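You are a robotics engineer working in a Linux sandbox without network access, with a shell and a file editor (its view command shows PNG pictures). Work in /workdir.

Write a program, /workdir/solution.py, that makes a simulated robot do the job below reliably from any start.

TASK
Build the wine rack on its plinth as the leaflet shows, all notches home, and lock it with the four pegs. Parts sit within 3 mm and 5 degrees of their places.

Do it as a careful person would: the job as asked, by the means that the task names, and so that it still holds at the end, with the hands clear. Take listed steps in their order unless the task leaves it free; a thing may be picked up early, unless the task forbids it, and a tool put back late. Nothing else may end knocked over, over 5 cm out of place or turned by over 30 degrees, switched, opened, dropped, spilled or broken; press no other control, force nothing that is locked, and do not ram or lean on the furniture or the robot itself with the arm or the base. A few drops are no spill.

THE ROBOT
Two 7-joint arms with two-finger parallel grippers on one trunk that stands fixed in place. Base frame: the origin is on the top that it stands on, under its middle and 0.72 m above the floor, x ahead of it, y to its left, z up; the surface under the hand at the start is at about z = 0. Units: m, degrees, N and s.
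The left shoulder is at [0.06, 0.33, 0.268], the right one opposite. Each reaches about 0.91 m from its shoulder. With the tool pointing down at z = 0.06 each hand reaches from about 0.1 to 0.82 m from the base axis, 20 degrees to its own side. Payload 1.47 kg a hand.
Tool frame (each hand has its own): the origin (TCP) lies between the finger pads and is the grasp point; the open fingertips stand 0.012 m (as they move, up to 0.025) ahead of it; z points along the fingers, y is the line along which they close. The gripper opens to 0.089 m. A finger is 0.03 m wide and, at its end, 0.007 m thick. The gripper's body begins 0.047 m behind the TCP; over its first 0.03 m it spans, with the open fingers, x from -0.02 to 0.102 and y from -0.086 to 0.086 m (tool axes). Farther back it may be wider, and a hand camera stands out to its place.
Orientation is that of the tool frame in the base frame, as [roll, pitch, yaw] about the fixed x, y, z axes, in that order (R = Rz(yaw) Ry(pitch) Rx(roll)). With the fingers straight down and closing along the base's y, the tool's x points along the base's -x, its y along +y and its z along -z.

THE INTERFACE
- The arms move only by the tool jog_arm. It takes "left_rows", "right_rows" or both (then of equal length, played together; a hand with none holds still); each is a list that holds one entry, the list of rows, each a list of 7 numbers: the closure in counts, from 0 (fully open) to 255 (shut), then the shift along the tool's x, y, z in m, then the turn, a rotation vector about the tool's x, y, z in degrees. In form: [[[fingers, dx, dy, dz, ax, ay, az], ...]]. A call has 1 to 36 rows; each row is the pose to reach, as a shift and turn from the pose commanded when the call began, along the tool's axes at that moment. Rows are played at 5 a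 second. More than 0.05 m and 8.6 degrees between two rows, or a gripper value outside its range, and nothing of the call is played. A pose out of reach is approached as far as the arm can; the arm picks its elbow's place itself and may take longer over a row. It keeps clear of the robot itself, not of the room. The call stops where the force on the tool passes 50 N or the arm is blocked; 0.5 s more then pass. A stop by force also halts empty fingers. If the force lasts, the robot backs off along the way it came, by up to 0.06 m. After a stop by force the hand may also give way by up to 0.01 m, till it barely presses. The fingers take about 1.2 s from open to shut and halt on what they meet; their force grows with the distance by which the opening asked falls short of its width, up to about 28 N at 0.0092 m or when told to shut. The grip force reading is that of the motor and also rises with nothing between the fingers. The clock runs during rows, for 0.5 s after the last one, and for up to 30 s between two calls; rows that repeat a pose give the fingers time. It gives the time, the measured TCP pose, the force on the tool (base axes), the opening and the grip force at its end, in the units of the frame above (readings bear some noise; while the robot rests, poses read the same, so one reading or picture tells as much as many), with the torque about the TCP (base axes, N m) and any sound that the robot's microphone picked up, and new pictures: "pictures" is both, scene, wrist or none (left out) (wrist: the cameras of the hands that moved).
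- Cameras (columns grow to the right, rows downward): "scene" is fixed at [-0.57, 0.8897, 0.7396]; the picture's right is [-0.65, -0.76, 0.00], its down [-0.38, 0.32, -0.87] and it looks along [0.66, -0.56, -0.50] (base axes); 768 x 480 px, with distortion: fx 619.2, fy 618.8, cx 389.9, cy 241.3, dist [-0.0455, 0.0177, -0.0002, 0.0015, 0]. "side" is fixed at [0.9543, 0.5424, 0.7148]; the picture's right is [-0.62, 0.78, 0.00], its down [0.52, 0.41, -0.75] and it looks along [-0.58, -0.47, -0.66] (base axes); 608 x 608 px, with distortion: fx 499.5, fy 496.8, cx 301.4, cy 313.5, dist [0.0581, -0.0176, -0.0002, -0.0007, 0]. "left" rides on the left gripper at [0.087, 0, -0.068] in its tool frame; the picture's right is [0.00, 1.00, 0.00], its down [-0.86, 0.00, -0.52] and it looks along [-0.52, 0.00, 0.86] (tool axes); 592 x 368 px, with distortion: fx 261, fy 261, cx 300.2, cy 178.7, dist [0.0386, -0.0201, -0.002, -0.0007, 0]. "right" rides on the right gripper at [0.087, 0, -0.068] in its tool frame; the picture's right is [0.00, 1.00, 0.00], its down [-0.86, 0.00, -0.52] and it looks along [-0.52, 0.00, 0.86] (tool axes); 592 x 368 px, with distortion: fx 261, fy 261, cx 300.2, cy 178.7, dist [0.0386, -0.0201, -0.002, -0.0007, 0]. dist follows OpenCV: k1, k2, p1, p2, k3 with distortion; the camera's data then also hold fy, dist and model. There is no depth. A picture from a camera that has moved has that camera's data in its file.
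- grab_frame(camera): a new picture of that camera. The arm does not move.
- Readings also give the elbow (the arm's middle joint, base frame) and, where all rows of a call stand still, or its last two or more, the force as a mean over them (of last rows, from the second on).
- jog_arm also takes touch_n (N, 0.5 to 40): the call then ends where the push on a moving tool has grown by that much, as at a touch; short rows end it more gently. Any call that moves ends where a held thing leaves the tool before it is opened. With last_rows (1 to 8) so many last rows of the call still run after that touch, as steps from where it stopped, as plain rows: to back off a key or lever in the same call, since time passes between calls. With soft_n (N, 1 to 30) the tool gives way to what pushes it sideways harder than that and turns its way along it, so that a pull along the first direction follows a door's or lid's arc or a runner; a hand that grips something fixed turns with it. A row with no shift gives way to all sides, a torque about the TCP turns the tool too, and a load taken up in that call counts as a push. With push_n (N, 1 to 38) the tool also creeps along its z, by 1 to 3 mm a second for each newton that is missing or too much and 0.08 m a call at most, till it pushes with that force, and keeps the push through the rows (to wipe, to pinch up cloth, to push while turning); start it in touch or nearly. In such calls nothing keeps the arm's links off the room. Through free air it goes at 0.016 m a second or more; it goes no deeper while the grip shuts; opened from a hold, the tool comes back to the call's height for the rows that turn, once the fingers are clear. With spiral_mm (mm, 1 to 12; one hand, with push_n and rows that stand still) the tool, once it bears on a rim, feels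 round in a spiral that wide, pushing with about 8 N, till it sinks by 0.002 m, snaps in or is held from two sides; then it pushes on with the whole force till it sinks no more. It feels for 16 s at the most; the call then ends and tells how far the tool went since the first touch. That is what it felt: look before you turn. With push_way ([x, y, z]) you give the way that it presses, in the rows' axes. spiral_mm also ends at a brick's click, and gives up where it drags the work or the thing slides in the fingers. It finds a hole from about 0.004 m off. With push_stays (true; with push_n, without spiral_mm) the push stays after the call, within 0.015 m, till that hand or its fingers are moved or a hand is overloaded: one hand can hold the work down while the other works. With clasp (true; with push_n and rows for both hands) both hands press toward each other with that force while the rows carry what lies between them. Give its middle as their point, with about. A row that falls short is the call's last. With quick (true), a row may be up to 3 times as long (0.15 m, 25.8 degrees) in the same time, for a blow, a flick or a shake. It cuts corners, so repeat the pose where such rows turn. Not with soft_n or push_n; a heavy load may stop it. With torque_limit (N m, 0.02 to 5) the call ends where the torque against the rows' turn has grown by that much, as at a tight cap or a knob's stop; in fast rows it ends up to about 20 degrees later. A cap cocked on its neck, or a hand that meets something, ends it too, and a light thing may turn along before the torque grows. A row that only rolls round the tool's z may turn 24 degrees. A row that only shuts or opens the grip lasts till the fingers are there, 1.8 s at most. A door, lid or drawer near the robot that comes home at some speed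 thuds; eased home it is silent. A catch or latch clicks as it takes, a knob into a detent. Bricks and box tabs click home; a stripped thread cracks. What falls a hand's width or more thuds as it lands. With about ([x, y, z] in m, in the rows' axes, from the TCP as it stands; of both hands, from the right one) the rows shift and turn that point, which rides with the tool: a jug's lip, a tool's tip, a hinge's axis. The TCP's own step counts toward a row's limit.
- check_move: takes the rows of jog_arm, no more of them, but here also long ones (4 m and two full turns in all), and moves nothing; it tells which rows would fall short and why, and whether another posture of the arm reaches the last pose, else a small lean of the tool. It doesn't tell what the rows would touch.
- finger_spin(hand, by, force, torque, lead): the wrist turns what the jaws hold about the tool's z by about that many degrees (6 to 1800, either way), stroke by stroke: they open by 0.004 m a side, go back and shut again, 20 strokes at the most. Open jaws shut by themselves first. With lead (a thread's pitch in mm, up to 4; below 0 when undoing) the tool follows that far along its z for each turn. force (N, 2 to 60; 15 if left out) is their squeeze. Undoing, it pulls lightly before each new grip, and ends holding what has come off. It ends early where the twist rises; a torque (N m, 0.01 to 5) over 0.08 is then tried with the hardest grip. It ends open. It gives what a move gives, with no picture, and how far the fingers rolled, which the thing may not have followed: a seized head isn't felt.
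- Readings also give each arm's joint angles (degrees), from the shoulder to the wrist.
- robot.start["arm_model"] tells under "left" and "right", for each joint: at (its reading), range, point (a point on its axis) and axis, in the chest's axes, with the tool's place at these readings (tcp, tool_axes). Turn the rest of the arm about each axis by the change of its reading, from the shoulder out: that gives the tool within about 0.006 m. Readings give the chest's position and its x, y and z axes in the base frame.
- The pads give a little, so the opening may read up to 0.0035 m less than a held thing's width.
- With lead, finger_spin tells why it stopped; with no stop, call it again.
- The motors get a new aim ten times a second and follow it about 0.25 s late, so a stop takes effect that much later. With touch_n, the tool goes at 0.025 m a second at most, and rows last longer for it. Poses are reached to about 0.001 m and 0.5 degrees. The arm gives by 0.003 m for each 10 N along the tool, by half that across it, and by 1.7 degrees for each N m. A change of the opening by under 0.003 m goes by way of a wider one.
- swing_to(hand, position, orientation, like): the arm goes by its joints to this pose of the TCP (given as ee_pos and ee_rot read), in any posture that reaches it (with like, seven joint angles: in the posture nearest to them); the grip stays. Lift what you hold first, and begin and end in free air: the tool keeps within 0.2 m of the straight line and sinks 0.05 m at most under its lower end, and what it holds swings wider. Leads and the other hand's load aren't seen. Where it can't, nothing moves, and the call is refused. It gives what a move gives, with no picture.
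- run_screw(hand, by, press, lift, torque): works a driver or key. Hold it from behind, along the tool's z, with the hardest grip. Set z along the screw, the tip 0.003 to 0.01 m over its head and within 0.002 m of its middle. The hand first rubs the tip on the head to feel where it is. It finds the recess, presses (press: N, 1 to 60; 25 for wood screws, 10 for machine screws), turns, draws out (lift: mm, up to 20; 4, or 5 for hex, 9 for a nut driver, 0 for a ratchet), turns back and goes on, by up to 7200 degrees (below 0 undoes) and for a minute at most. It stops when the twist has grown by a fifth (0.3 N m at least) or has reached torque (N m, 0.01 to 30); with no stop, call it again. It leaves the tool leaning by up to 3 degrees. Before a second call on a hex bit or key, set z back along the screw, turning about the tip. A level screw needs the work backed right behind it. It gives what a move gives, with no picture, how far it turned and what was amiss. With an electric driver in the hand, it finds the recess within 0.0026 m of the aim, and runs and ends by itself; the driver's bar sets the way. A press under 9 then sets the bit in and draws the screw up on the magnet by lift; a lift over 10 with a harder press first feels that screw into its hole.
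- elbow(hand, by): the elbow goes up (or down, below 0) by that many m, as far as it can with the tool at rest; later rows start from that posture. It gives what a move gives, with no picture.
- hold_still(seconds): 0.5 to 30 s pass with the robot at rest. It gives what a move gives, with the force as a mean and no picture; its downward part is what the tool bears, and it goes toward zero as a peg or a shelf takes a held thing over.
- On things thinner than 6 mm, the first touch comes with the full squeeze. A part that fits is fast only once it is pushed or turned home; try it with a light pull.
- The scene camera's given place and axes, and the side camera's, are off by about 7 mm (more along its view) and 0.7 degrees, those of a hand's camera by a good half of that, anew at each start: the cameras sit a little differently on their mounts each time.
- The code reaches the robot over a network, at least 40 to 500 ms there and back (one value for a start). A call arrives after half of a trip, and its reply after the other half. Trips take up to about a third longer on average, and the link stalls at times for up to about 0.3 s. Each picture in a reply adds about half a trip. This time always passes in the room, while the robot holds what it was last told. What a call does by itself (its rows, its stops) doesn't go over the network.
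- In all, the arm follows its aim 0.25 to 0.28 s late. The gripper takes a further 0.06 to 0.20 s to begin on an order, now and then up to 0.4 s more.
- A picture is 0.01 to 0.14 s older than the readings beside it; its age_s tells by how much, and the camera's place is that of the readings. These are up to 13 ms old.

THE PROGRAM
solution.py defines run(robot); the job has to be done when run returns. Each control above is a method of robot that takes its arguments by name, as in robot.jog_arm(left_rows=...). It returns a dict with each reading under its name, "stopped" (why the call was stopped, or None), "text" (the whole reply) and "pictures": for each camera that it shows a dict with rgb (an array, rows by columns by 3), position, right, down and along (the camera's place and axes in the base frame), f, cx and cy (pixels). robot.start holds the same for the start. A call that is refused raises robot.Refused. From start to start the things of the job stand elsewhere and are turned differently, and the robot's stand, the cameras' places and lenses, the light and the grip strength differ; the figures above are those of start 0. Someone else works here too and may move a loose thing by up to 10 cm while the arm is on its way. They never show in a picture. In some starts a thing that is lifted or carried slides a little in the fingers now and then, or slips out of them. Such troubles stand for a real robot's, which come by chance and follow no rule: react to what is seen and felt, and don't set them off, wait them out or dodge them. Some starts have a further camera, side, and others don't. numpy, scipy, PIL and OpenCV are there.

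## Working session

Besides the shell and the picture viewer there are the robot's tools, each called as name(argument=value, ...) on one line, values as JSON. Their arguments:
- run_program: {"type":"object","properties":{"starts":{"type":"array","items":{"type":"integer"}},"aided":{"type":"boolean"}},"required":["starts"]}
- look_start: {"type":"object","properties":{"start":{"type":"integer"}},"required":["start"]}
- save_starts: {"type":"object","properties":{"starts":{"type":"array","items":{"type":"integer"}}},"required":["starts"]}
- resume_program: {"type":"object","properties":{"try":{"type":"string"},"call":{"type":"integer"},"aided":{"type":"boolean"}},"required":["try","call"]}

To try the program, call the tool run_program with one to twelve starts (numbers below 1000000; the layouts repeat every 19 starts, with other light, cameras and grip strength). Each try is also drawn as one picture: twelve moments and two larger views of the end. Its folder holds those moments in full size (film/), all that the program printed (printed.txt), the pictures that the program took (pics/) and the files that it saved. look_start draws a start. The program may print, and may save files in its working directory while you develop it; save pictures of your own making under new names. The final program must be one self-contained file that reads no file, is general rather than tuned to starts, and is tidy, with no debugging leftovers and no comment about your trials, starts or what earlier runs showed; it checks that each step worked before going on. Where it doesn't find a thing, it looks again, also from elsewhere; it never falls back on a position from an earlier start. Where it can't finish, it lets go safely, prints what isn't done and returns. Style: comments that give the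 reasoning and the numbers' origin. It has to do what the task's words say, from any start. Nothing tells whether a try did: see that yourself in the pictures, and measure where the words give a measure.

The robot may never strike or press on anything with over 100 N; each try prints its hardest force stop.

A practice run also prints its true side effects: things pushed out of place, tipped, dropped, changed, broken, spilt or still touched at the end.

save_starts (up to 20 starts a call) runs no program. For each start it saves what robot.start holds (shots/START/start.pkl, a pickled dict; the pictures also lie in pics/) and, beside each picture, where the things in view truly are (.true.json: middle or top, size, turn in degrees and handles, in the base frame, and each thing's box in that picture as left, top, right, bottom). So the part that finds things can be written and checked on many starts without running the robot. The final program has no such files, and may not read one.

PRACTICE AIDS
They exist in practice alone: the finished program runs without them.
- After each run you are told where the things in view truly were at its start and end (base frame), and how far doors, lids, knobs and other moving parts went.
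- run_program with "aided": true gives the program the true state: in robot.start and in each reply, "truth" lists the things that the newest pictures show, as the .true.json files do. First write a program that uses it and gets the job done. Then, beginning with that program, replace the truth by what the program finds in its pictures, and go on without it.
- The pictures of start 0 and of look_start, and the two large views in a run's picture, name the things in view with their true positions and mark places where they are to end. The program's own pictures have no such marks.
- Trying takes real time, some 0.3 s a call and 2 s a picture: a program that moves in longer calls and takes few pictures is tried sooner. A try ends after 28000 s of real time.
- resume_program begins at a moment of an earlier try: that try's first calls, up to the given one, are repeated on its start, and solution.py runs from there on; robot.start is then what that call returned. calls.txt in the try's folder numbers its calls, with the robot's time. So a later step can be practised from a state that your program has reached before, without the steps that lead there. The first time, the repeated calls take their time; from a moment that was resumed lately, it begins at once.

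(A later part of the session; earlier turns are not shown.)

```bash
cd /workdir; mkdir -p v; python3 -c "
import cv2,numpy as np
for cam in ['scene','side']:
  for g in range(0,19,4):
    ims=[cv2.imread(f'shots/{s}/pics/000_{cam}.png') for s in range(g,min(g+4,19))]
    while len(ims)<4: ims.append(ims[0]*0)
    h=max(i.shape[0] for i in ims); w=max(i.shape[1] for i in ims)
    ims=[cv2.copyMakeBorder(i,0,h-i.shape[0],0,w-i.shape[1],0) for i in ims]
    cv2.imwrite(f'v/{cam}_{g}.png',np.vstack([np.hstack(ims[:2]),np.hstack(ims[2:])]))
import pickle
for s in range(19):
    st=pickle.load(open(f'shots/{s}/start.pkl','rb'))
    print(s,st['left_ee_pos'],st['right_ee_pos'],st['left_ee_rot'],st['chest position'])
    for c,p in st['pictures'].items(): print('   ',c,p['rgb'].shape,p['position'],p['along'],p['f'],p['cx'],p['cy'],p['dist'])
"
```

```text
0 [0.4406, 0.4655, 0.2887] [0.3903, -0.0311, 0.3122] [180.0, 0.0, -180.0] [-0.0001, 0.0, 0.2681]
    scene (480, 768, 3) [-0.57    0.8897  0.7396] [ 0.661  -0.5607 -0.4987] 619.2 389.9 241.3 [-0.0455  0.0177 -0.0002  0.0015  0.    ]
    right (368, 592, 3) [ 0.3033 -0.031   0.3801] [ 5.166e-01  6.000e-04 -8.562e-01] 261.0 300.2 178.7 [ 0.0386 -0.0201 -0.002  -0.0007  0.    ]
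    left (368, 592, 3) [0.3536 0.4653 0.3562] [ 5.167e-01  3.000e-04 -8.562e-01] 261.0 300.2 178.7 [ 0.0386 -0.0201 -0.002  -0.0007  0.    ]
    side (608, 608, 3) [0.9543 0.5424 0.7148] [-0.5845 -0.468  -0.6628] 499.5 301.4 313.5 [ 0.0581 -0.0176 -0.0002 -0.0007  0.    ]
1 [0.3546, 0.166, 0.3295] [0.4136, -0.2076, 0.2515] [180.0, 0.0, 180.0] [0.0, -0.0001, 0.2681]
    scene (480, 768, 3) [1.0363 0.0651 1.1405] [-0.3264  0.0029 -0.9452] 477.4 389.9 241.3 [-0.0455  0.0177 -0.0002  0.0015  0.    ]
    right (368, 592, 3) [ 0.3271 -0.2069  0.3196] [ 0.5162  0.0009 -0.8564] 261.0 300.2 178.7 [ 0.0386 -0.0201 -0.002  -0.0007  0.    ]
    left (368, 592, 3) [0.268  0.166  0.3971] [ 0.5161  0.001  -0.8566] 261.0 300.2 178.7 [ 0.0386 -0.0201 -0.002  -0.0007  0.    ]
    side (608, 608, 3) [ 1.1038 -0.655   0.7021] [-0.5156  0.5951 -0.6165] 511.9 301.4 313.5 [ 0.0581 -0.0176 -0.0002 -0.0007  0.    ]
2 [0.4121, 0.2112, 0.2518] [0.4338, -0.33, 0.2516] [179.9, 0.1, -179.9] [0.0, 0.0001, 0.268]
    scene (480, 768, 3) [ 0.2103 -0.3997  1.1751] [ 0.0948  0.2086 -0.9734] 429.0 389.9 241.3 [-0.0455  0.0177 -0.0002  0.0015  0.    ]
    right (368, 592, 3) [ 0.3471 -0.3305  0.3197] [ 0.5171  0.0013 -0.8559] 261.0 300.2 178.7 [ 0.0386 -0.0201 -0.002  -0.0007  0.    ]
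    left (368, 592, 3) [0.3253 0.2105 0.3189] [ 0.5186  0.0031 -0.855 ] 261.0 300.2 178.7 [ 0.0386 -0.0201 -0.002  -0.0007  0.    ]
    side (608, 608, 3) [0.1938 0.8331 0.4703] [ 0.239  -0.8549 -0.4605] 737.3 301.4 313.5 [ 0.0581 -0.0176 -0.0002 -0.0007  0.    ]
3 [0.3529, 0.5471, 0.3528] [0.4621, 0.025, 0.2598] [-180.0, 0.0, -180.0] [0.0002, -0.0002, 0.2679]
    scene (480, 768, 3) [0.7235 1.4236 0.7303] [-0.3629 -0.7868 -0.4992] 619.2 389.9 241.3 [-0.0455  0.0177 -0.0002  0.0015  0.    ]
    right (368, 592, 3) [0.3756 0.0256 0.3278] [ 0.5166 -0.     -0.8562] 261.0 300.2 178.7 [ 0.0386 -0.0201 -0.002  -0.0007  0.    ]
    left (368, 592, 3) [0.2664 0.5476 0.4201] [ 5.167e-01 -1.000e-04 -8.561e-01] 261.0 300.2 178.7 [ 0.0386 -0.0201 -0.002  -0.0007  0.    ]
    side (608, 608, 3) [-0.0572  0.9075  0.9201] [ 0.3525 -0.4389 -0.8265] 606.0 301.4 313.5 [ 0.0581 -0.0176 -0.0002 -0.0007  0.    ]
4 [0.4858, 0.4005, 0.2462] [0.4338, -0.3301, 0.2463] [-180.0, 0.0, 180.0] [-0.0, -0.0001, 0.268]
    scene (480, 768, 3) [-0.0228 -0.031   1.1683] [ 0.2727  0.0114 -0.962 ] 619.2 389.9 241.3 [-0.0455  0.0177 -0.0002  0.0015  0.    ]
    right (368, 592, 3) [ 0.3465 -0.3299  0.3142] [ 5.176e-01  7.000e-04 -8.557e-01] 261.0 300.2 178.7 [ 0.0386 -0.0201 -0.002  -0.0007  0.    ]
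    left (368, 592, 3) [0.399  0.4005 0.3136] [ 5.174e-01  7.000e-04 -8.558e-01] 261.0 300.2 178.7 [ 0.0386 -0.0201 -0.002  -0.0007  0.    ]
    side (608, 608, 3) [ 1.1461 -0.2075  0.8185] [-0.7054  0.1845 -0.6844] 431.7 301.4 313.5 [ 0.0581 -0.0176 -0.0002 -0.0007  0.    ]
5 [0.068, 0.7303, 0.2923] [0.3874, 0.0575, 0.3464] [-180.0, 0.0, 180.0] [0.0002, 0.0001, 0.268]
    scene (480, 768, 3) [-0.0058  0.1553  1.217 ] [ 0.2789  0.044  -0.9593] 619.2 389.9 241.3 [-0.0455  0.0177 -0.0002  0.0015  0.    ]
    right (368, 592, 3) [0.3008 0.057  0.4143] [ 0.5173  0.0013 -0.8558] 261.0 300.2 178.7 [ 0.0386 -0.0201 -0.002  -0.0007  0.    ]
    left (368, 592, 3) [-0.0183  0.7303  0.3598] [ 5.17e-01  8.00e-04 -8.56e-01] 261.0 300.2 178.7 [ 0.0386 -0.0201 -0.002  -0.0007  0.    ]
    side (608, 608, 3) [ 1.4505 -0.1587  0.985 ] [-0.7552  0.2634 -0.6002] 671.1 301.4 313.5 [ 0.0581 -0.0176 -0.0002 -0.0007  0.    ]
6 [0.4363, 0.1546, 0.2804] [0.4014, -0.2305, 0.3178] [-180.0, 0.0, -180.0] [-0.0, 0.0, 0.2678]
    scene (480, 768, 3) [ 1.635  -0.6817  0.7001] [-0.7268  0.533  -0.4332] 619.2 389.9 241.3 [-0.0455  0.0177 -0.0002  0.0015  0.    ]
    right (368, 592, 3) [ 0.3151 -0.2308  0.3857] [ 0.5158 -0.0012 -0.8567] 261.0 300.2 178.7 [ 0.0386 -0.0201 -0.002  -0.0007  0.    ]
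    left (368, 592, 3) [0.3498 0.1545 0.348 ] [ 5.151e-01 -5.000e-04 -8.572e-01] 261.0 300.2 178.7 [ 0.0386 -0.0201 -0.002  -0.0007  0.    ]
    side (608, 608, 3) [ 0.9633 -0.517   0.9097] [-0.2974  0.4733 -0.8292] 577.6 301.4 313.5 [ 0.0581 -0.0176 -0.0002 -0.0007  0.    ]
7 [0.3847, 0.0733, 0.328] [0.4024, -0.2286, 0.2881] [-180.0, 0.0, 180.0] [-0.0002, -0.0, 0.2679]
    scene (480, 768, 3) [ 0.837  -0.8657  0.4423] [-0.3263  0.8693 -0.3713] 578.4 389.9 241.3 [-0.0455  0.0177 -0.0002  0.0015  0.    ]
    right (368, 592, 3) [ 0.3161 -0.2284  0.356 ] [ 0.5165 -0.0009 -0.8563] 261.0 300.2 178.7 [ 0.0386 -0.0201 -0.002  -0.0007  0.    ]
    left (368, 592, 3) [0.2983 0.0732 0.3955] [ 5.157e-01 -2.000e-04 -8.567e-01] 261.0 300.2 178.7 [ 0.0386 -0.0201 -0.002  -0.0007  0.    ]
    side (608, 608, 3) [1.0342 0.7228 0.9152] [-0.386  -0.4914 -0.7807] 529.6 301.4 313.5 [ 0.0581 -0.0176 -0.0002 -0.0007  0.    ]
8 [0.4322, 0.1658, 0.2718] [0.4728, -0.2418, 0.2427] [-180.0, 0.0, 180.0] [-0.0002, 0.0003, 0.2679]
    scene (480, 768, 3) [0.8736 0.1871 1.2626] [-0.2108 -0.0289 -0.9771] 619.2 389.9 241.3 [-0.0455  0.0177 -0.0002  0.0015  0.    ]
    right (368, 592, 3) [ 0.3863 -0.2412  0.3108] [ 0.5185 -0.0011 -0.8551] 261.0 300.2 178.7 [ 0.0386 -0.0201 -0.002  -0.0007  0.    ]
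    left (368, 592, 3) [0.3456 0.166  0.3399] [ 5.182e-01 -5.000e-04 -8.552e-01] 261.0 300.2 178.7 [ 0.0386 -0.0201 -0.002  -0.0007  0.    ]
    side (608, 608, 3) [ 1.1687 -0.8733  1.0656] [-0.4128  0.5663 -0.7134] 802.2 301.4 313.5 [ 0.0581 -0.0176 -0.0002 -0.0007  0.    ]
9 [0.4404, 0.1421, 0.2704] [0.3635, -0.146, 0.3124] [180.0, 0.0, -180.0] [0.0002, 0.0001, 0.2681]
    scene (480, 768, 3) [ 1.0058 -0.8538  0.4983] [-0.3831  0.8353 -0.3942] 554.4 389.9 241.3 [-0.0455  0.0177 -0.0002  0.0015  0.    ]
    right (368, 592, 3) [ 0.2762 -0.1463  0.3803] [ 5.164e-01  5.000e-04 -8.563e-01] 261.0 300.2 178.7 [ 0.0386 -0.0201 -0.002  -0.0007  0.    ]
    left (368, 592, 3) [0.3537 0.142  0.3379] [ 5.162e-01  5.000e-04 -8.564e-01] 261.0 300.2 178.7 [ 0.0386 -0.0201 -0.002  -0.0007  0.    ]
    side (608, 608, 3) [1.148  0.5887 0.937 ] [-0.4646 -0.457  -0.7585] 450.7 301.4 313.5 [ 0.0581 -0.0176 -0.0002 -0.0007  0.    ]
10 [0.4652, 0.1995, 0.2682] [0.5494, -0.3301, 0.2682] [-180.0, 0.0, 180.0] [0.0001, -0.0, 0.2681]
    scene (480, 768, 3) [0.5018 0.8568 0.4154] [-0.2374 -0.9024 -0.3595] 567.2 389.9 241.3 [-0.0455  0.0177 -0.0002  0.0015  0.    ]
    right (368, 592, 3) [ 0.4625 -0.3294  0.3359] [ 0.5177 -0.0017 -0.8556] 261.0 300.2 178.7 [ 0.0386 -0.0201 -0.002  -0.0007  0.    ]
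    left (368, 592, 3) [0.3783 0.1995 0.3356] [ 5.183e-01 -8.000e-04 -8.552e-01] 261.0 300.2 178.7 [ 0.0386 -0.0201 -0.002  -0.0007  0.    ]
    side (608, 608, 3) [ 0.0399 -0.1619  1.0888] [ 0.2892  0.0712 -0.9546] 506.7 301.4 313.5 [ 0.0581 -0.0176 -0.0002 -0.0007  0.    ]
11 [0.4204, 0.1933, 0.263] [0.3545, -0.1664, 0.3265] [180.0, 0.0, 180.0] [-0.0, 0.0001, 0.2679]
    scene (480, 768, 3) [ 0.7677 -0.0788  1.2382] [-0.1809  0.0685 -0.9811] 480.1 389.9 241.3 [-0.0455  0.0177 -0.0002  0.0015  0.    ]
    right (368, 592, 3) [ 0.2679 -0.1657  0.3946] [ 5.180e-01 -8.000e-04 -8.554e-01] 261.0 300.2 178.7 [ 0.0386 -0.0201 -0.002  -0.0007  0.    ]
    left (368, 592, 3) [0.3338 0.1935 0.3306] [ 0.5177 -0.0009 -0.8555] 261.0 300.2 178.7 [ 0.0386 -0.0201 -0.002  -0.0007  0.    ]
    side (608, 608, 3) [ 1.3474 -0.8155  1.5655] [-0.4111  0.4255 -0.8062] 828.7 301.4 313.5 [ 0.0581 -0.0176 -0.0002 -0.0007  0.    ]
12 [0.3758, 0.1098, 0.3434] [0.4221, -0.19, 0.2501] [-180.0, 0.0, 180.0] [0.0, -0.0, 0.268]
    scene (480, 768, 3) [ 1.0584 -0.6962  0.5857] [-0.5331  0.6678 -0.5194] 552.7 389.9 241.3 [-0.0455  0.0177 -0.0002  0.0015  0.    ]
    right (368, 592, 3) [ 0.3355 -0.1903  0.318 ] [ 0.5174 -0.0022 -0.8558] 261.0 300.2 178.7 [ 0.0386 -0.0201 -0.002  -0.0007  0.    ]
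    left (368, 592, 3) [0.2894 0.1101 0.4109] [ 0.5171 -0.0021 -0.856 ] 261.0 300.2 178.7 [ 0.0386 -0.0201 -0.002  -0.0007  0.    ]
    side (608, 608, 3) [ 0.9639 -0.5758  1.3063] [-0.2902  0.4092 -0.8651] 793.1 301.4 313.5 [ 0.0581 -0.0176 -0.0002 -0.0007  0.    ]
13 [0.1861, 0.7103, 0.3069] [0.4624, 0.0147, 0.3415] [-180.0, 0.0, -180.0] [0.0001, -0.0, 0.268]
    scene (480, 768, 3) [0.5718 1.1624 0.5149] [-0.4009 -0.7892 -0.4653] 526.8 389.9 241.3 [-0.0455  0.0177 -0.0002  0.0015  0.    ]
    right (368, 592, 3) [0.3756 0.0142 0.4096] [ 0.5165  0.0014 -0.8563] 261.0 300.2 178.7 [ 0.0386 -0.0201 -0.002  -0.0007  0.    ]
    left (368, 592, 3) [0.0994 0.7099 0.3742] [ 0.5166  0.0009 -0.8563] 261.0 300.2 178.7 [ 0.0386 -0.0201 -0.002  -0.0007  0.    ]
    side (608, 608, 3) [-0.7291  2.0438  1.2871] [ 0.4512 -0.7291 -0.5147] 828.7 301.4 313.5 [ 0.0581 -0.0176 -0.0002 -0.0007  0.    ]
14 [0.484, 0.0951, 0.3279] [0.4131, -0.2089, 0.2611] [-180.0, 0.0, 180.0] [-0.0001, 0.0, 0.2681]
    scene (480, 768, 3) [ 0.9327 -0.739   0.57  ] [-0.4218  0.7238 -0.5461] 541.1 389.9 241.3 [-0.0455  0.0177 -0.0002  0.0015  0.    ]
    right (368, 592, 3) [ 0.3266 -0.2093  0.3292] [ 0.5169  0.0011 -0.856 ] 261.0 300.2 178.7 [ 0.0386 -0.0201 -0.002  -0.0007  0.    ]
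    left (368, 592, 3) [0.3975 0.0949 0.3955] [ 0.5168  0.001  -0.8561] 261.0 300.2 178.7 [ 0.0386 -0.0201 -0.002  -0.0007  0.    ]
    side (608, 608, 3) [ 1.057  -0.5926  1.2136] [-0.3669  0.4274 -0.8263] 710.1 301.4 313.5 [ 0.0581 -0.0176 -0.0002 -0.0007  0.    ]
15 [0.4165, 0.2018, 0.2744] [0.4217, -0.1909, 0.2499] [180.0, 0.0, -180.0] [-0.0002, 0.0, 0.2681]
    scene (480, 768, 3) [ 0.5732 -0.2939  1.1664] [-0.173   0.1838 -0.9676] 409.6 389.9 241.3 [-0.0455  0.0177 -0.0002  0.0015  0.    ]
    right (368, 592, 3) [ 0.3351 -0.1905  0.3179] [ 5.175e-01 -3.000e-04 -8.556e-01] 261.0 300.2 178.7 [ 0.0386 -0.0201 -0.002  -0.0007  0.    ]
    left (368, 592, 3) [0.33   0.2019 0.3418] [ 5.174e-01  1.000e-04 -8.557e-01] 261.0 300.2 178.7 [ 0.0386 -0.0201 -0.002  -0.0007  0.    ]
    side (608, 608, 3) [0.1074 0.5499 0.9335] [ 0.2414 -0.4973 -0.8334] 577.2 301.4 313.5 [ 0.0581 -0.0176 -0.0002 -0.0007  0.    ]
16 [0.3797, 0.0962, 0.3406] [0.408, -0.2183, 0.2711] [-180.0, 0.0, 180.0] [0.0001, 0.0001, 0.2681]
    scene (480, 768, 3) [ 1.6894 -0.893   0.4666] [-0.7389  0.6266 -0.2477] 619.2 389.9 241.3 [-0.0455  0.0177 -0.0002  0.0015  0.    ]
    right (368, 592, 3) [ 0.3219 -0.2184  0.3391] [ 0.517 -0.001 -0.856] 261.0 300.2 178.7 [ 0.0386 -0.0201 -0.002  -0.0007  0.    ]
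    left (368, 592, 3) [0.2932 0.0962 0.4082] [ 5.169e-01 -7.000e-04 -8.560e-01] 261.0 300.2 178.7 [ 0.0386 -0.0201 -0.002  -0.0007  0.    ]
    side (608, 608, 3) [ 0.9792 -0.6937  0.8669] [-0.3143  0.5627 -0.7646] 598.1 301.4 313.5 [ 0.0581 -0.0176 -0.0002 -0.0007  0.    ]
17 [0.4327, 0.1641, 0.2758] [0.3996, -0.2336, 0.3024] [-180.0, 0.0, 180.0] [-0.0, -0.0, 0.268]
    scene (480, 768, 3) [0.9155 0.665  0.4993] [-0.5554 -0.725  -0.4073] 619.2 389.9 241.3 [-0.0455  0.0177 -0.0002  0.0015  0.    ]
    right (368, 592, 3) [ 0.3133 -0.234   0.3706] [ 0.5171 -0.0017 -0.8559] 261.0 300.2 178.7 [ 0.0386 -0.0201 -0.002  -0.0007  0.    ]
    left (368, 592, 3) [0.3463 0.1637 0.3433] [ 0.5162 -0.0012 -0.8565] 261.0 300.2 178.7 [ 0.0386 -0.0201 -0.002  -0.0007  0.    ]
    side (608, 608, 3) [0.1448 0.7993 0.4992] [ 0.2493 -0.8738 -0.4175] 733.2 301.4 313.5 [ 0.0581 -0.0176 -0.0002 -0.0007  0.    ]
18 [0.388, -0.0532, 0.2885] [0.3819, -0.5148, 0.306] [180.0, 0.0, -180.0] [0.0001, -0.0, 0.2679]
    scene (480, 768, 3) [ 1.6153 -1.1415  0.6785] [-0.7047  0.5792 -0.4099] 619.2 389.9 241.3 [-0.0455  0.0177 -0.0002  0.0015  0.    ]
    right (368, 592, 3) [ 0.2957 -0.515   0.3741] [ 5.164e-01 -4.000e-04 -8.563e-01] 261.0 300.2 178.7 [ 0.0386 -0.0201 -0.002  -0.0007  0.    ]
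    left (368, 592, 3) [ 0.3016 -0.0536  0.356 ] [ 5.165e-01 -8.000e-04 -8.563e-01] 261.0 300.2 178.7 [ 0.0386 -0.0201 -0.002  -0.0007  0.    ]
    side (608, 608, 3) [ 1.1283 -0.9365  1.3   ] [-0.347   0.4076 -0.8446] 717.4 301.4 313.5 [ 0.0581 -0.0176 -0.0002 -0.0007  0.    ]
```

View /workdir/v/scene_0.png

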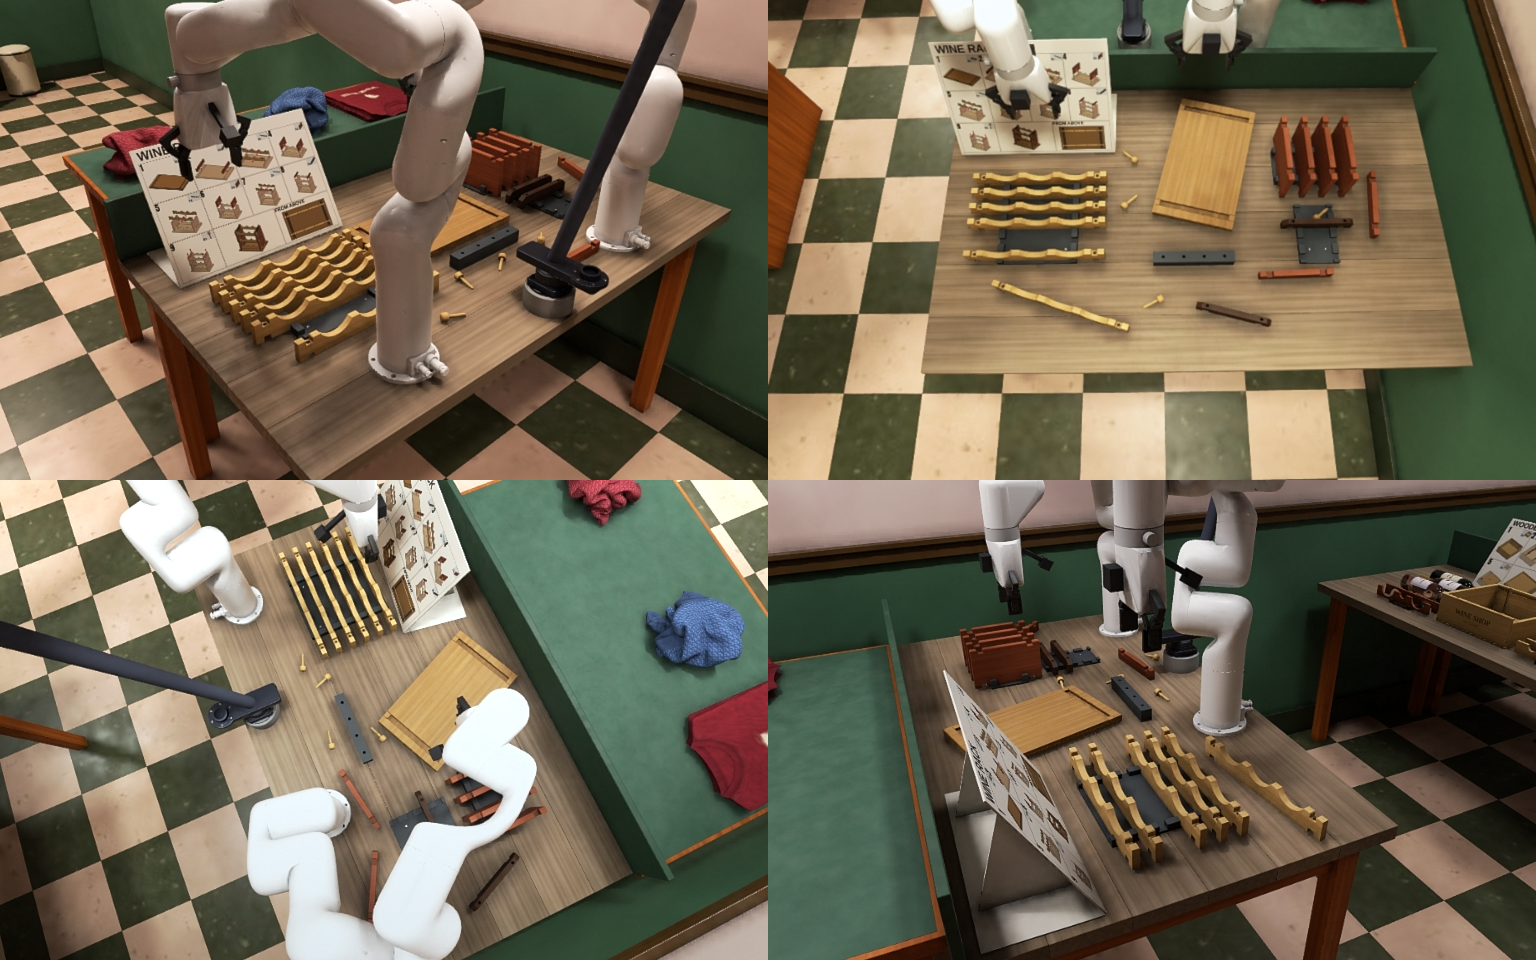

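View /workdir/v/side_0.png

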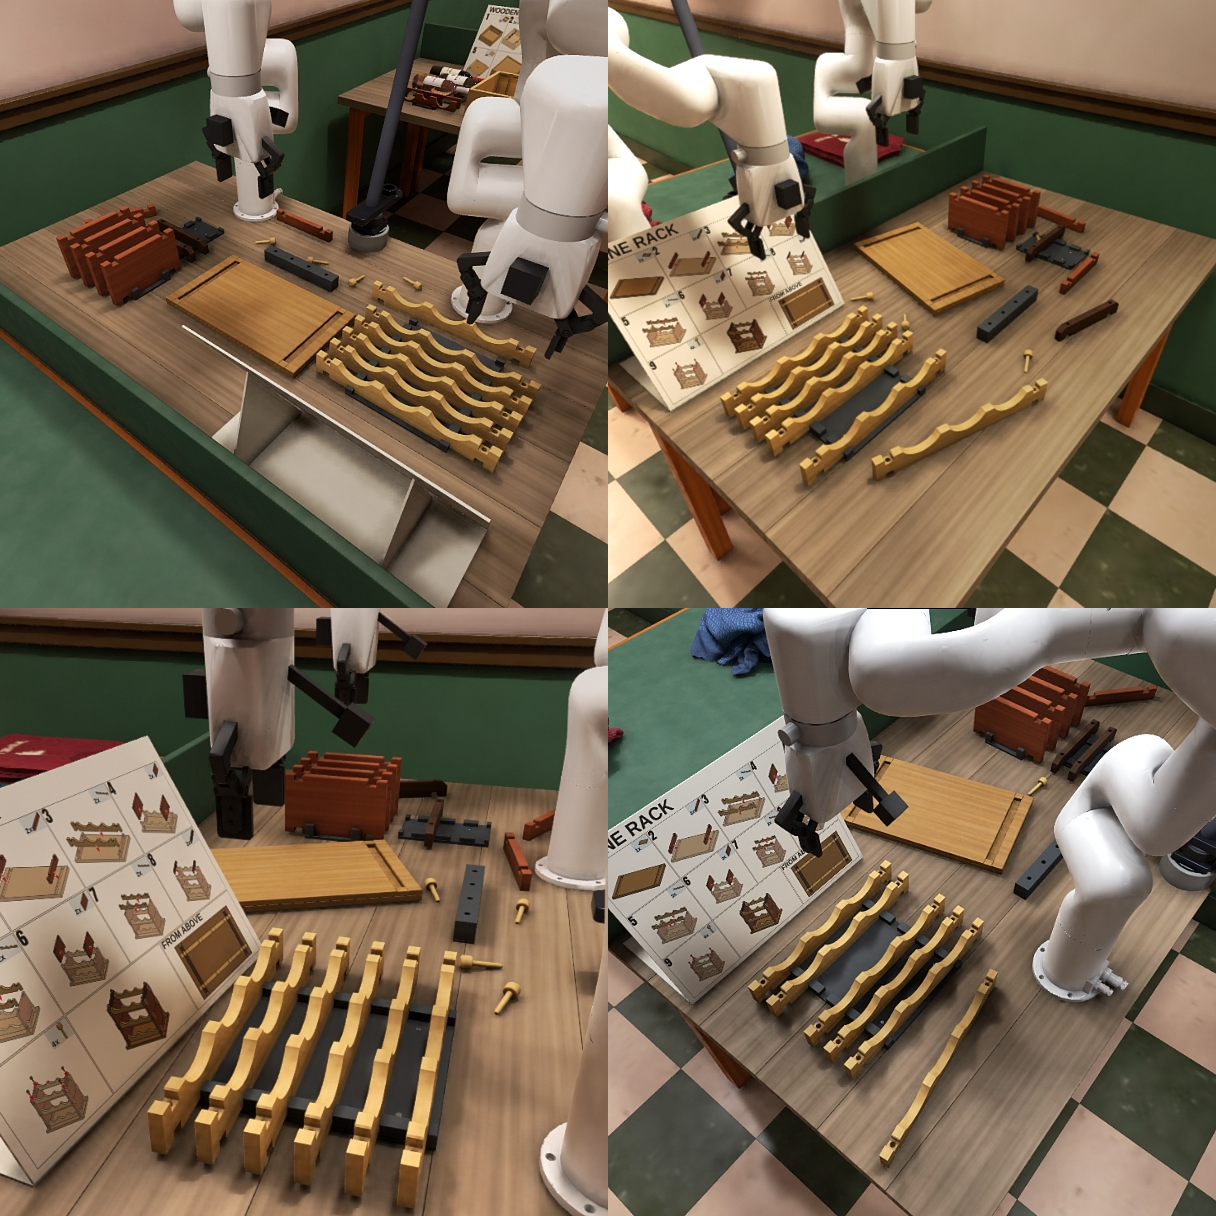

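View /workdir/v/scene_4.png

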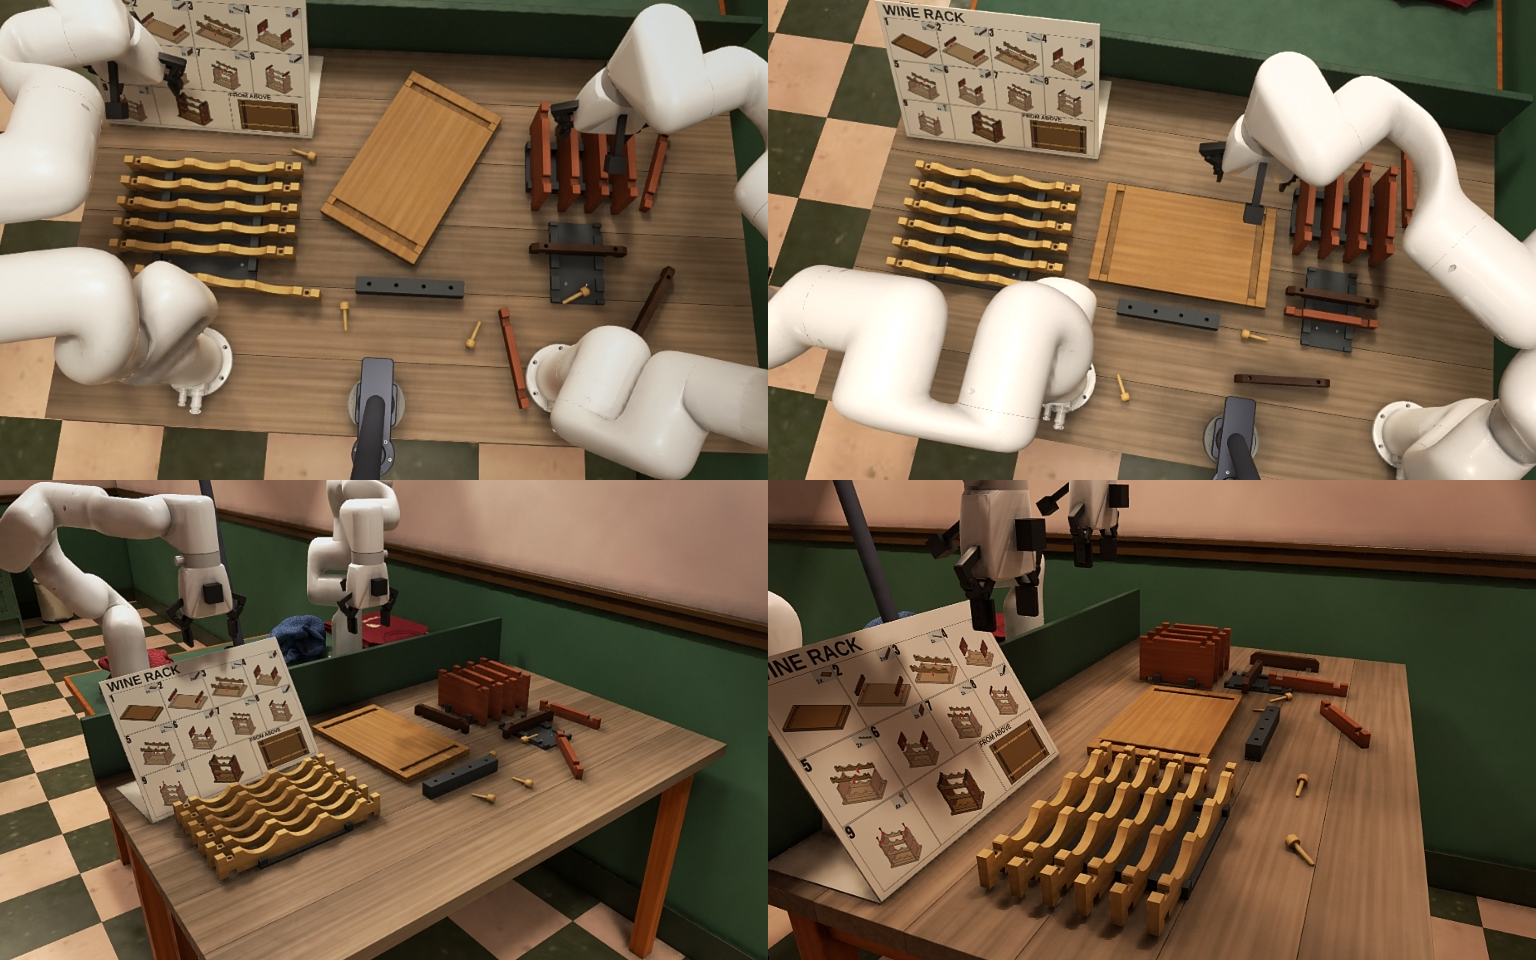

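View /workdir/v/scene_8.png

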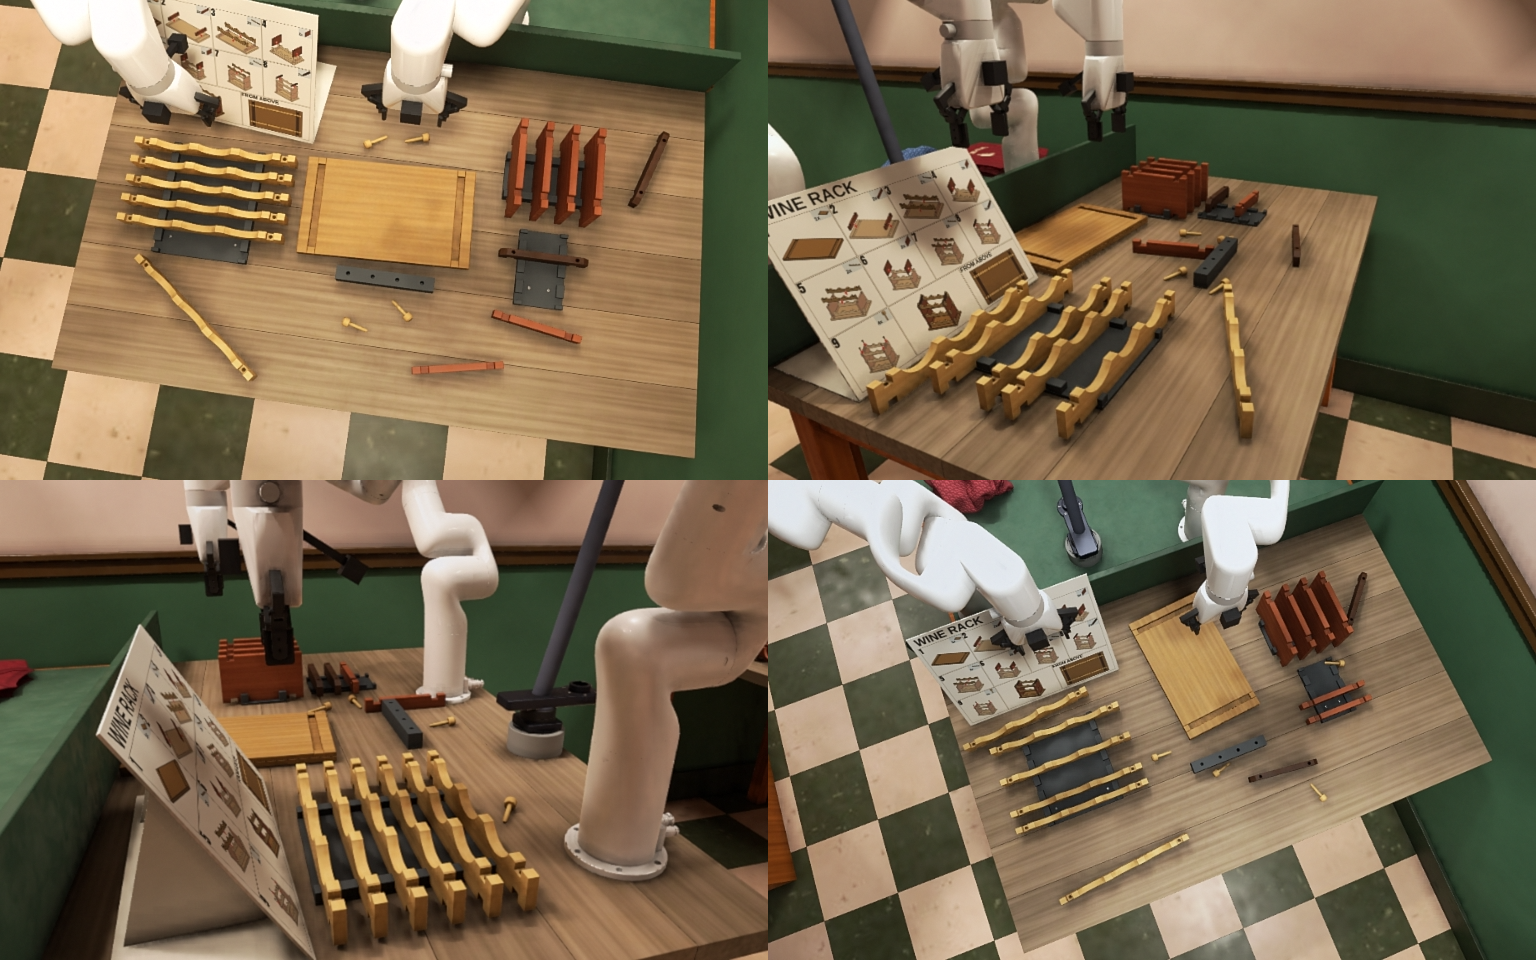

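View /workdir/v/scene_12.png

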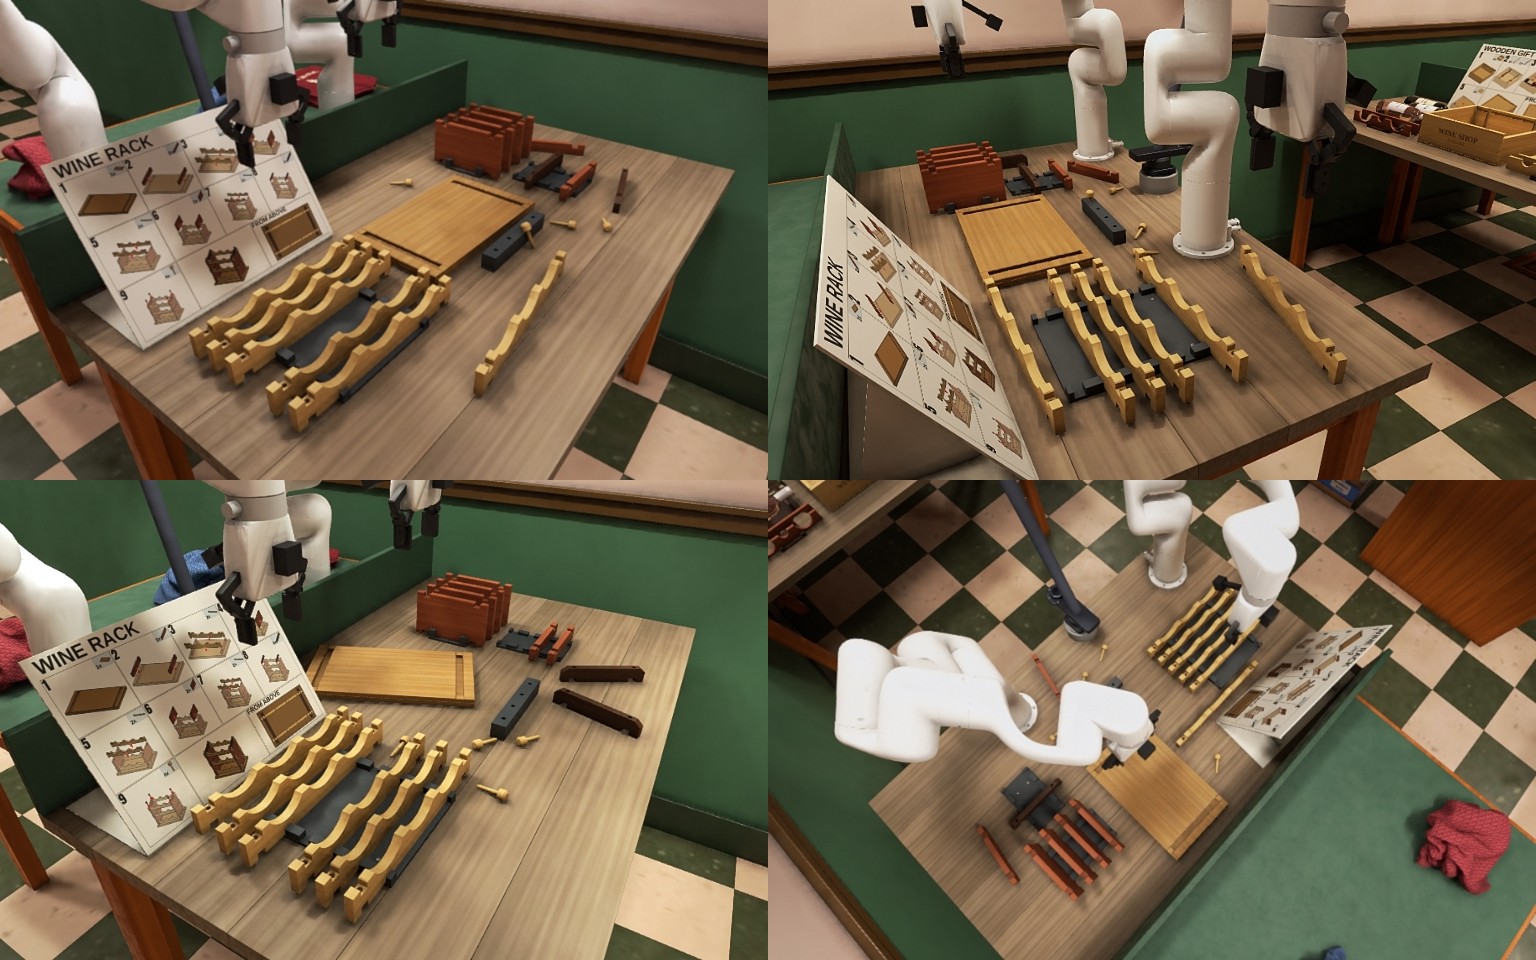

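View /workdir/v/scene_16.png

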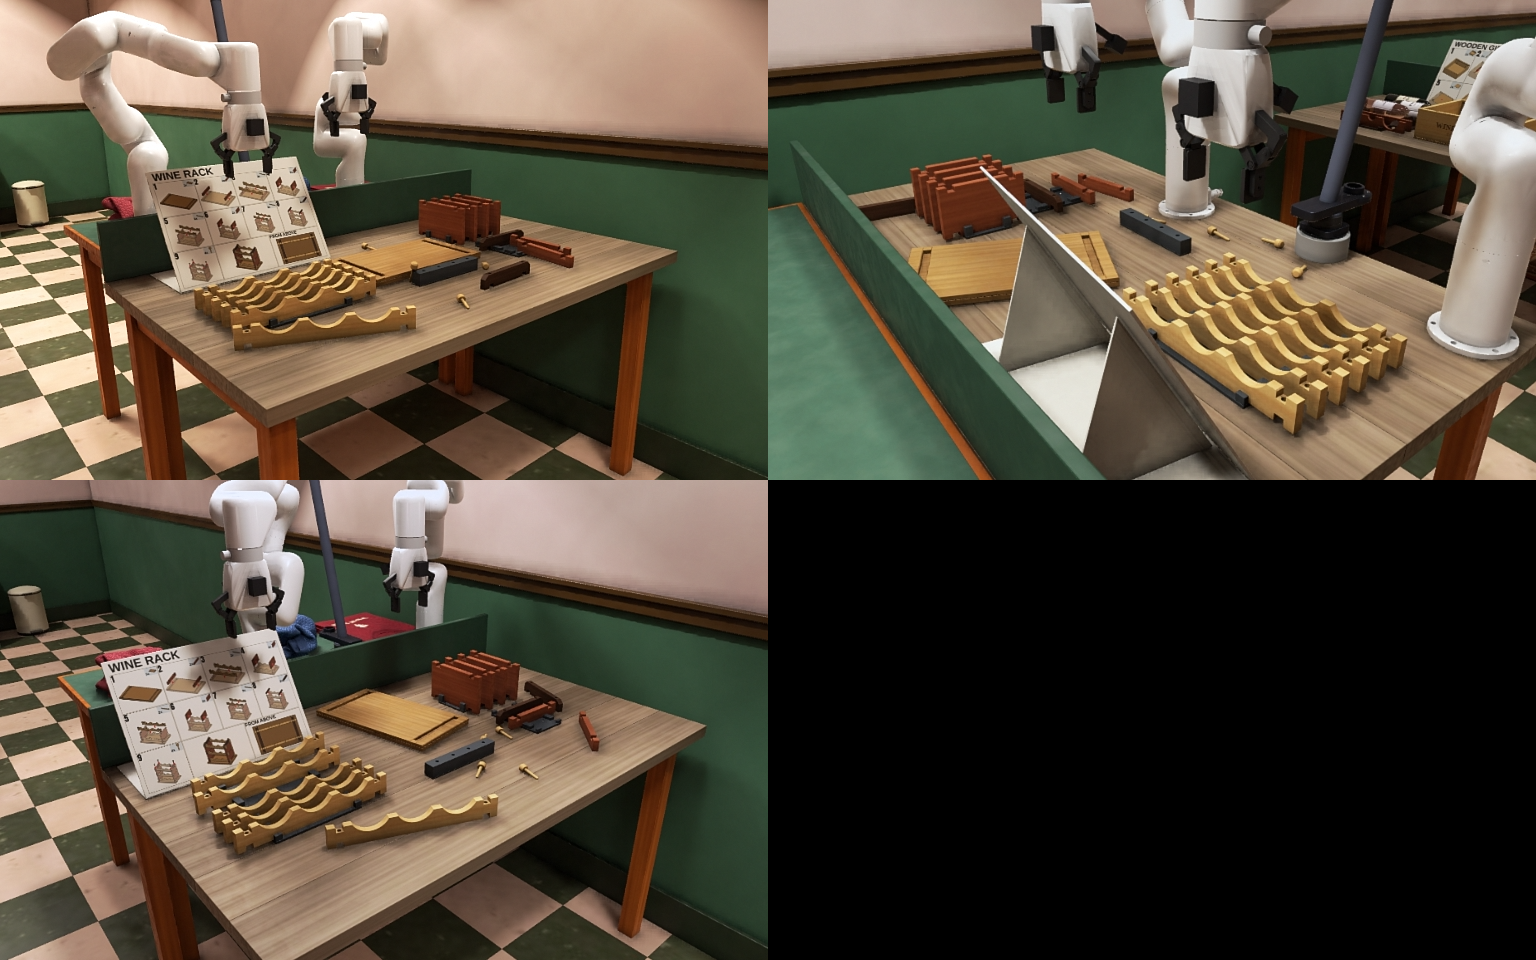

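```bash
cd /workdir; mkdir -p dev; cat > dev/base0.py <<'E'
import numpy as np, time, pickle, os
from scipy.spatial.transform import Rotation as Rot
def Rm(e): return Rot.from_euler('xyz',e,degrees=True).as_matrix()
def down(yaw=0,pitch=0,roll=0):
    # yaw 0: default pose; pitch>0 tips fingers back toward camera side
    return Rot.from_euler('z',yaw,degrees=True).as_matrix()@np.diag([-1.,1,-1])@Rot.from_euler('y',pitch,degrees=True).as_matrix()@Rot.from_euler('x',roll,degrees=True).as_matrix()
class B:
    def __init__(s,robot):
        s.r=robot; s.last=robot.start; s.g={'left':0,'right':0}; s.n=0
    def pose(s,h): return np.array(s.last[h+'_ee_pos']),Rm(s.last[h+'_ee_rot'])
    def move(s,h,p=None,R=None,g=None,step=0.04,pictures=None,extra=0,**kw):
        p0,R0=s.pose(h)
        p=p0 if p is None else np.array(p,float); R=R0 if R is None else R
        if g is not None: s.g[h]=g
        d=R0.T@(p-p0); w=Rot.from_matrix(R0.T@R).as_rotvec(degrees=True)
        n=max(1,int(np.ceil(max(np.linalg.norm(d)/step,np.linalg.norm(w)/8))))
        rows=[[s.g[h],*(d*min(k,n)/n),*(w*min(k,n)/n)] for k in range(1,n+1+extra)]
        a={h+'_rows':[[[float(x) for x in r] for r in rows]]}
        if pictures: a['pictures']=pictures
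        s.last=s.r.jog_arm(**a,**kw)
        p1,R1=s.pose(h)
        print(h,'move',np.round(p*1000,1),'err',np.round((p1-p)*1000,1),np.round(Rot.from_matrix(R1@R.T).as_rotvec(degrees=True),2),s.last['stopped'],s.last['clock'],s.last[h+'_joint angles'])
        return s.last
    def snap(s,cam,name):
        o=s.r.grab_frame(camera=cam)
        pickle.dump(o,open(name+'.pkl','wb'))
        return o
E
cat dev/base0.py > solution.py; cat >> solution.py <<'E'
def run(robot):
    b=B(robot)
    print(os.getcwd(), os.listdir('.'), [x for x in dir(robot) if not x.startswith('_')])
    print(robot.start.keys()); print(robot.start.get('truth'))
    def look(h,cam,yaw,name,pitch=31):
        R=down(yaw,pitch)
        p=np.array(cam)-R@np.array([0.087,0,-0.068])
        b.move(h,p,R); o=b.snap(h,name); return o
    o=look('left',[0.42,0.40,0.30],0,'a',-20)
    print(o.keys()); print(o['text']); print(o.get('truth'))
    look('left',[0.44,0.48,0.27],0,'b',-20)
    look('left',[0.44,0.32,0.27],0,'c',-20)
    look('left',[0.33,0.40,0.24],0,'d',0)
    look('left',[0.30,0.40,0.20],0,'e',0)
    look('right',[0.33,-0.03,0.25],0,'f',0)
    look('right',[0.33,-0.13,0.12],0,'g',0)
    look('right',[0.33,-0.13,0.25],0,'h',0)
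    look('right',[0.20,-0.365,0.22],0,'i',0)
    look('right',[0.23,-0.365,0.22],0,'i',0)
    look('right',[0.47,-0.15,0.25],-90,'j',0)
    look('right',[0.47,-0.15,0.22],-90,'j',-20)
E
```

```text
(no output)
```

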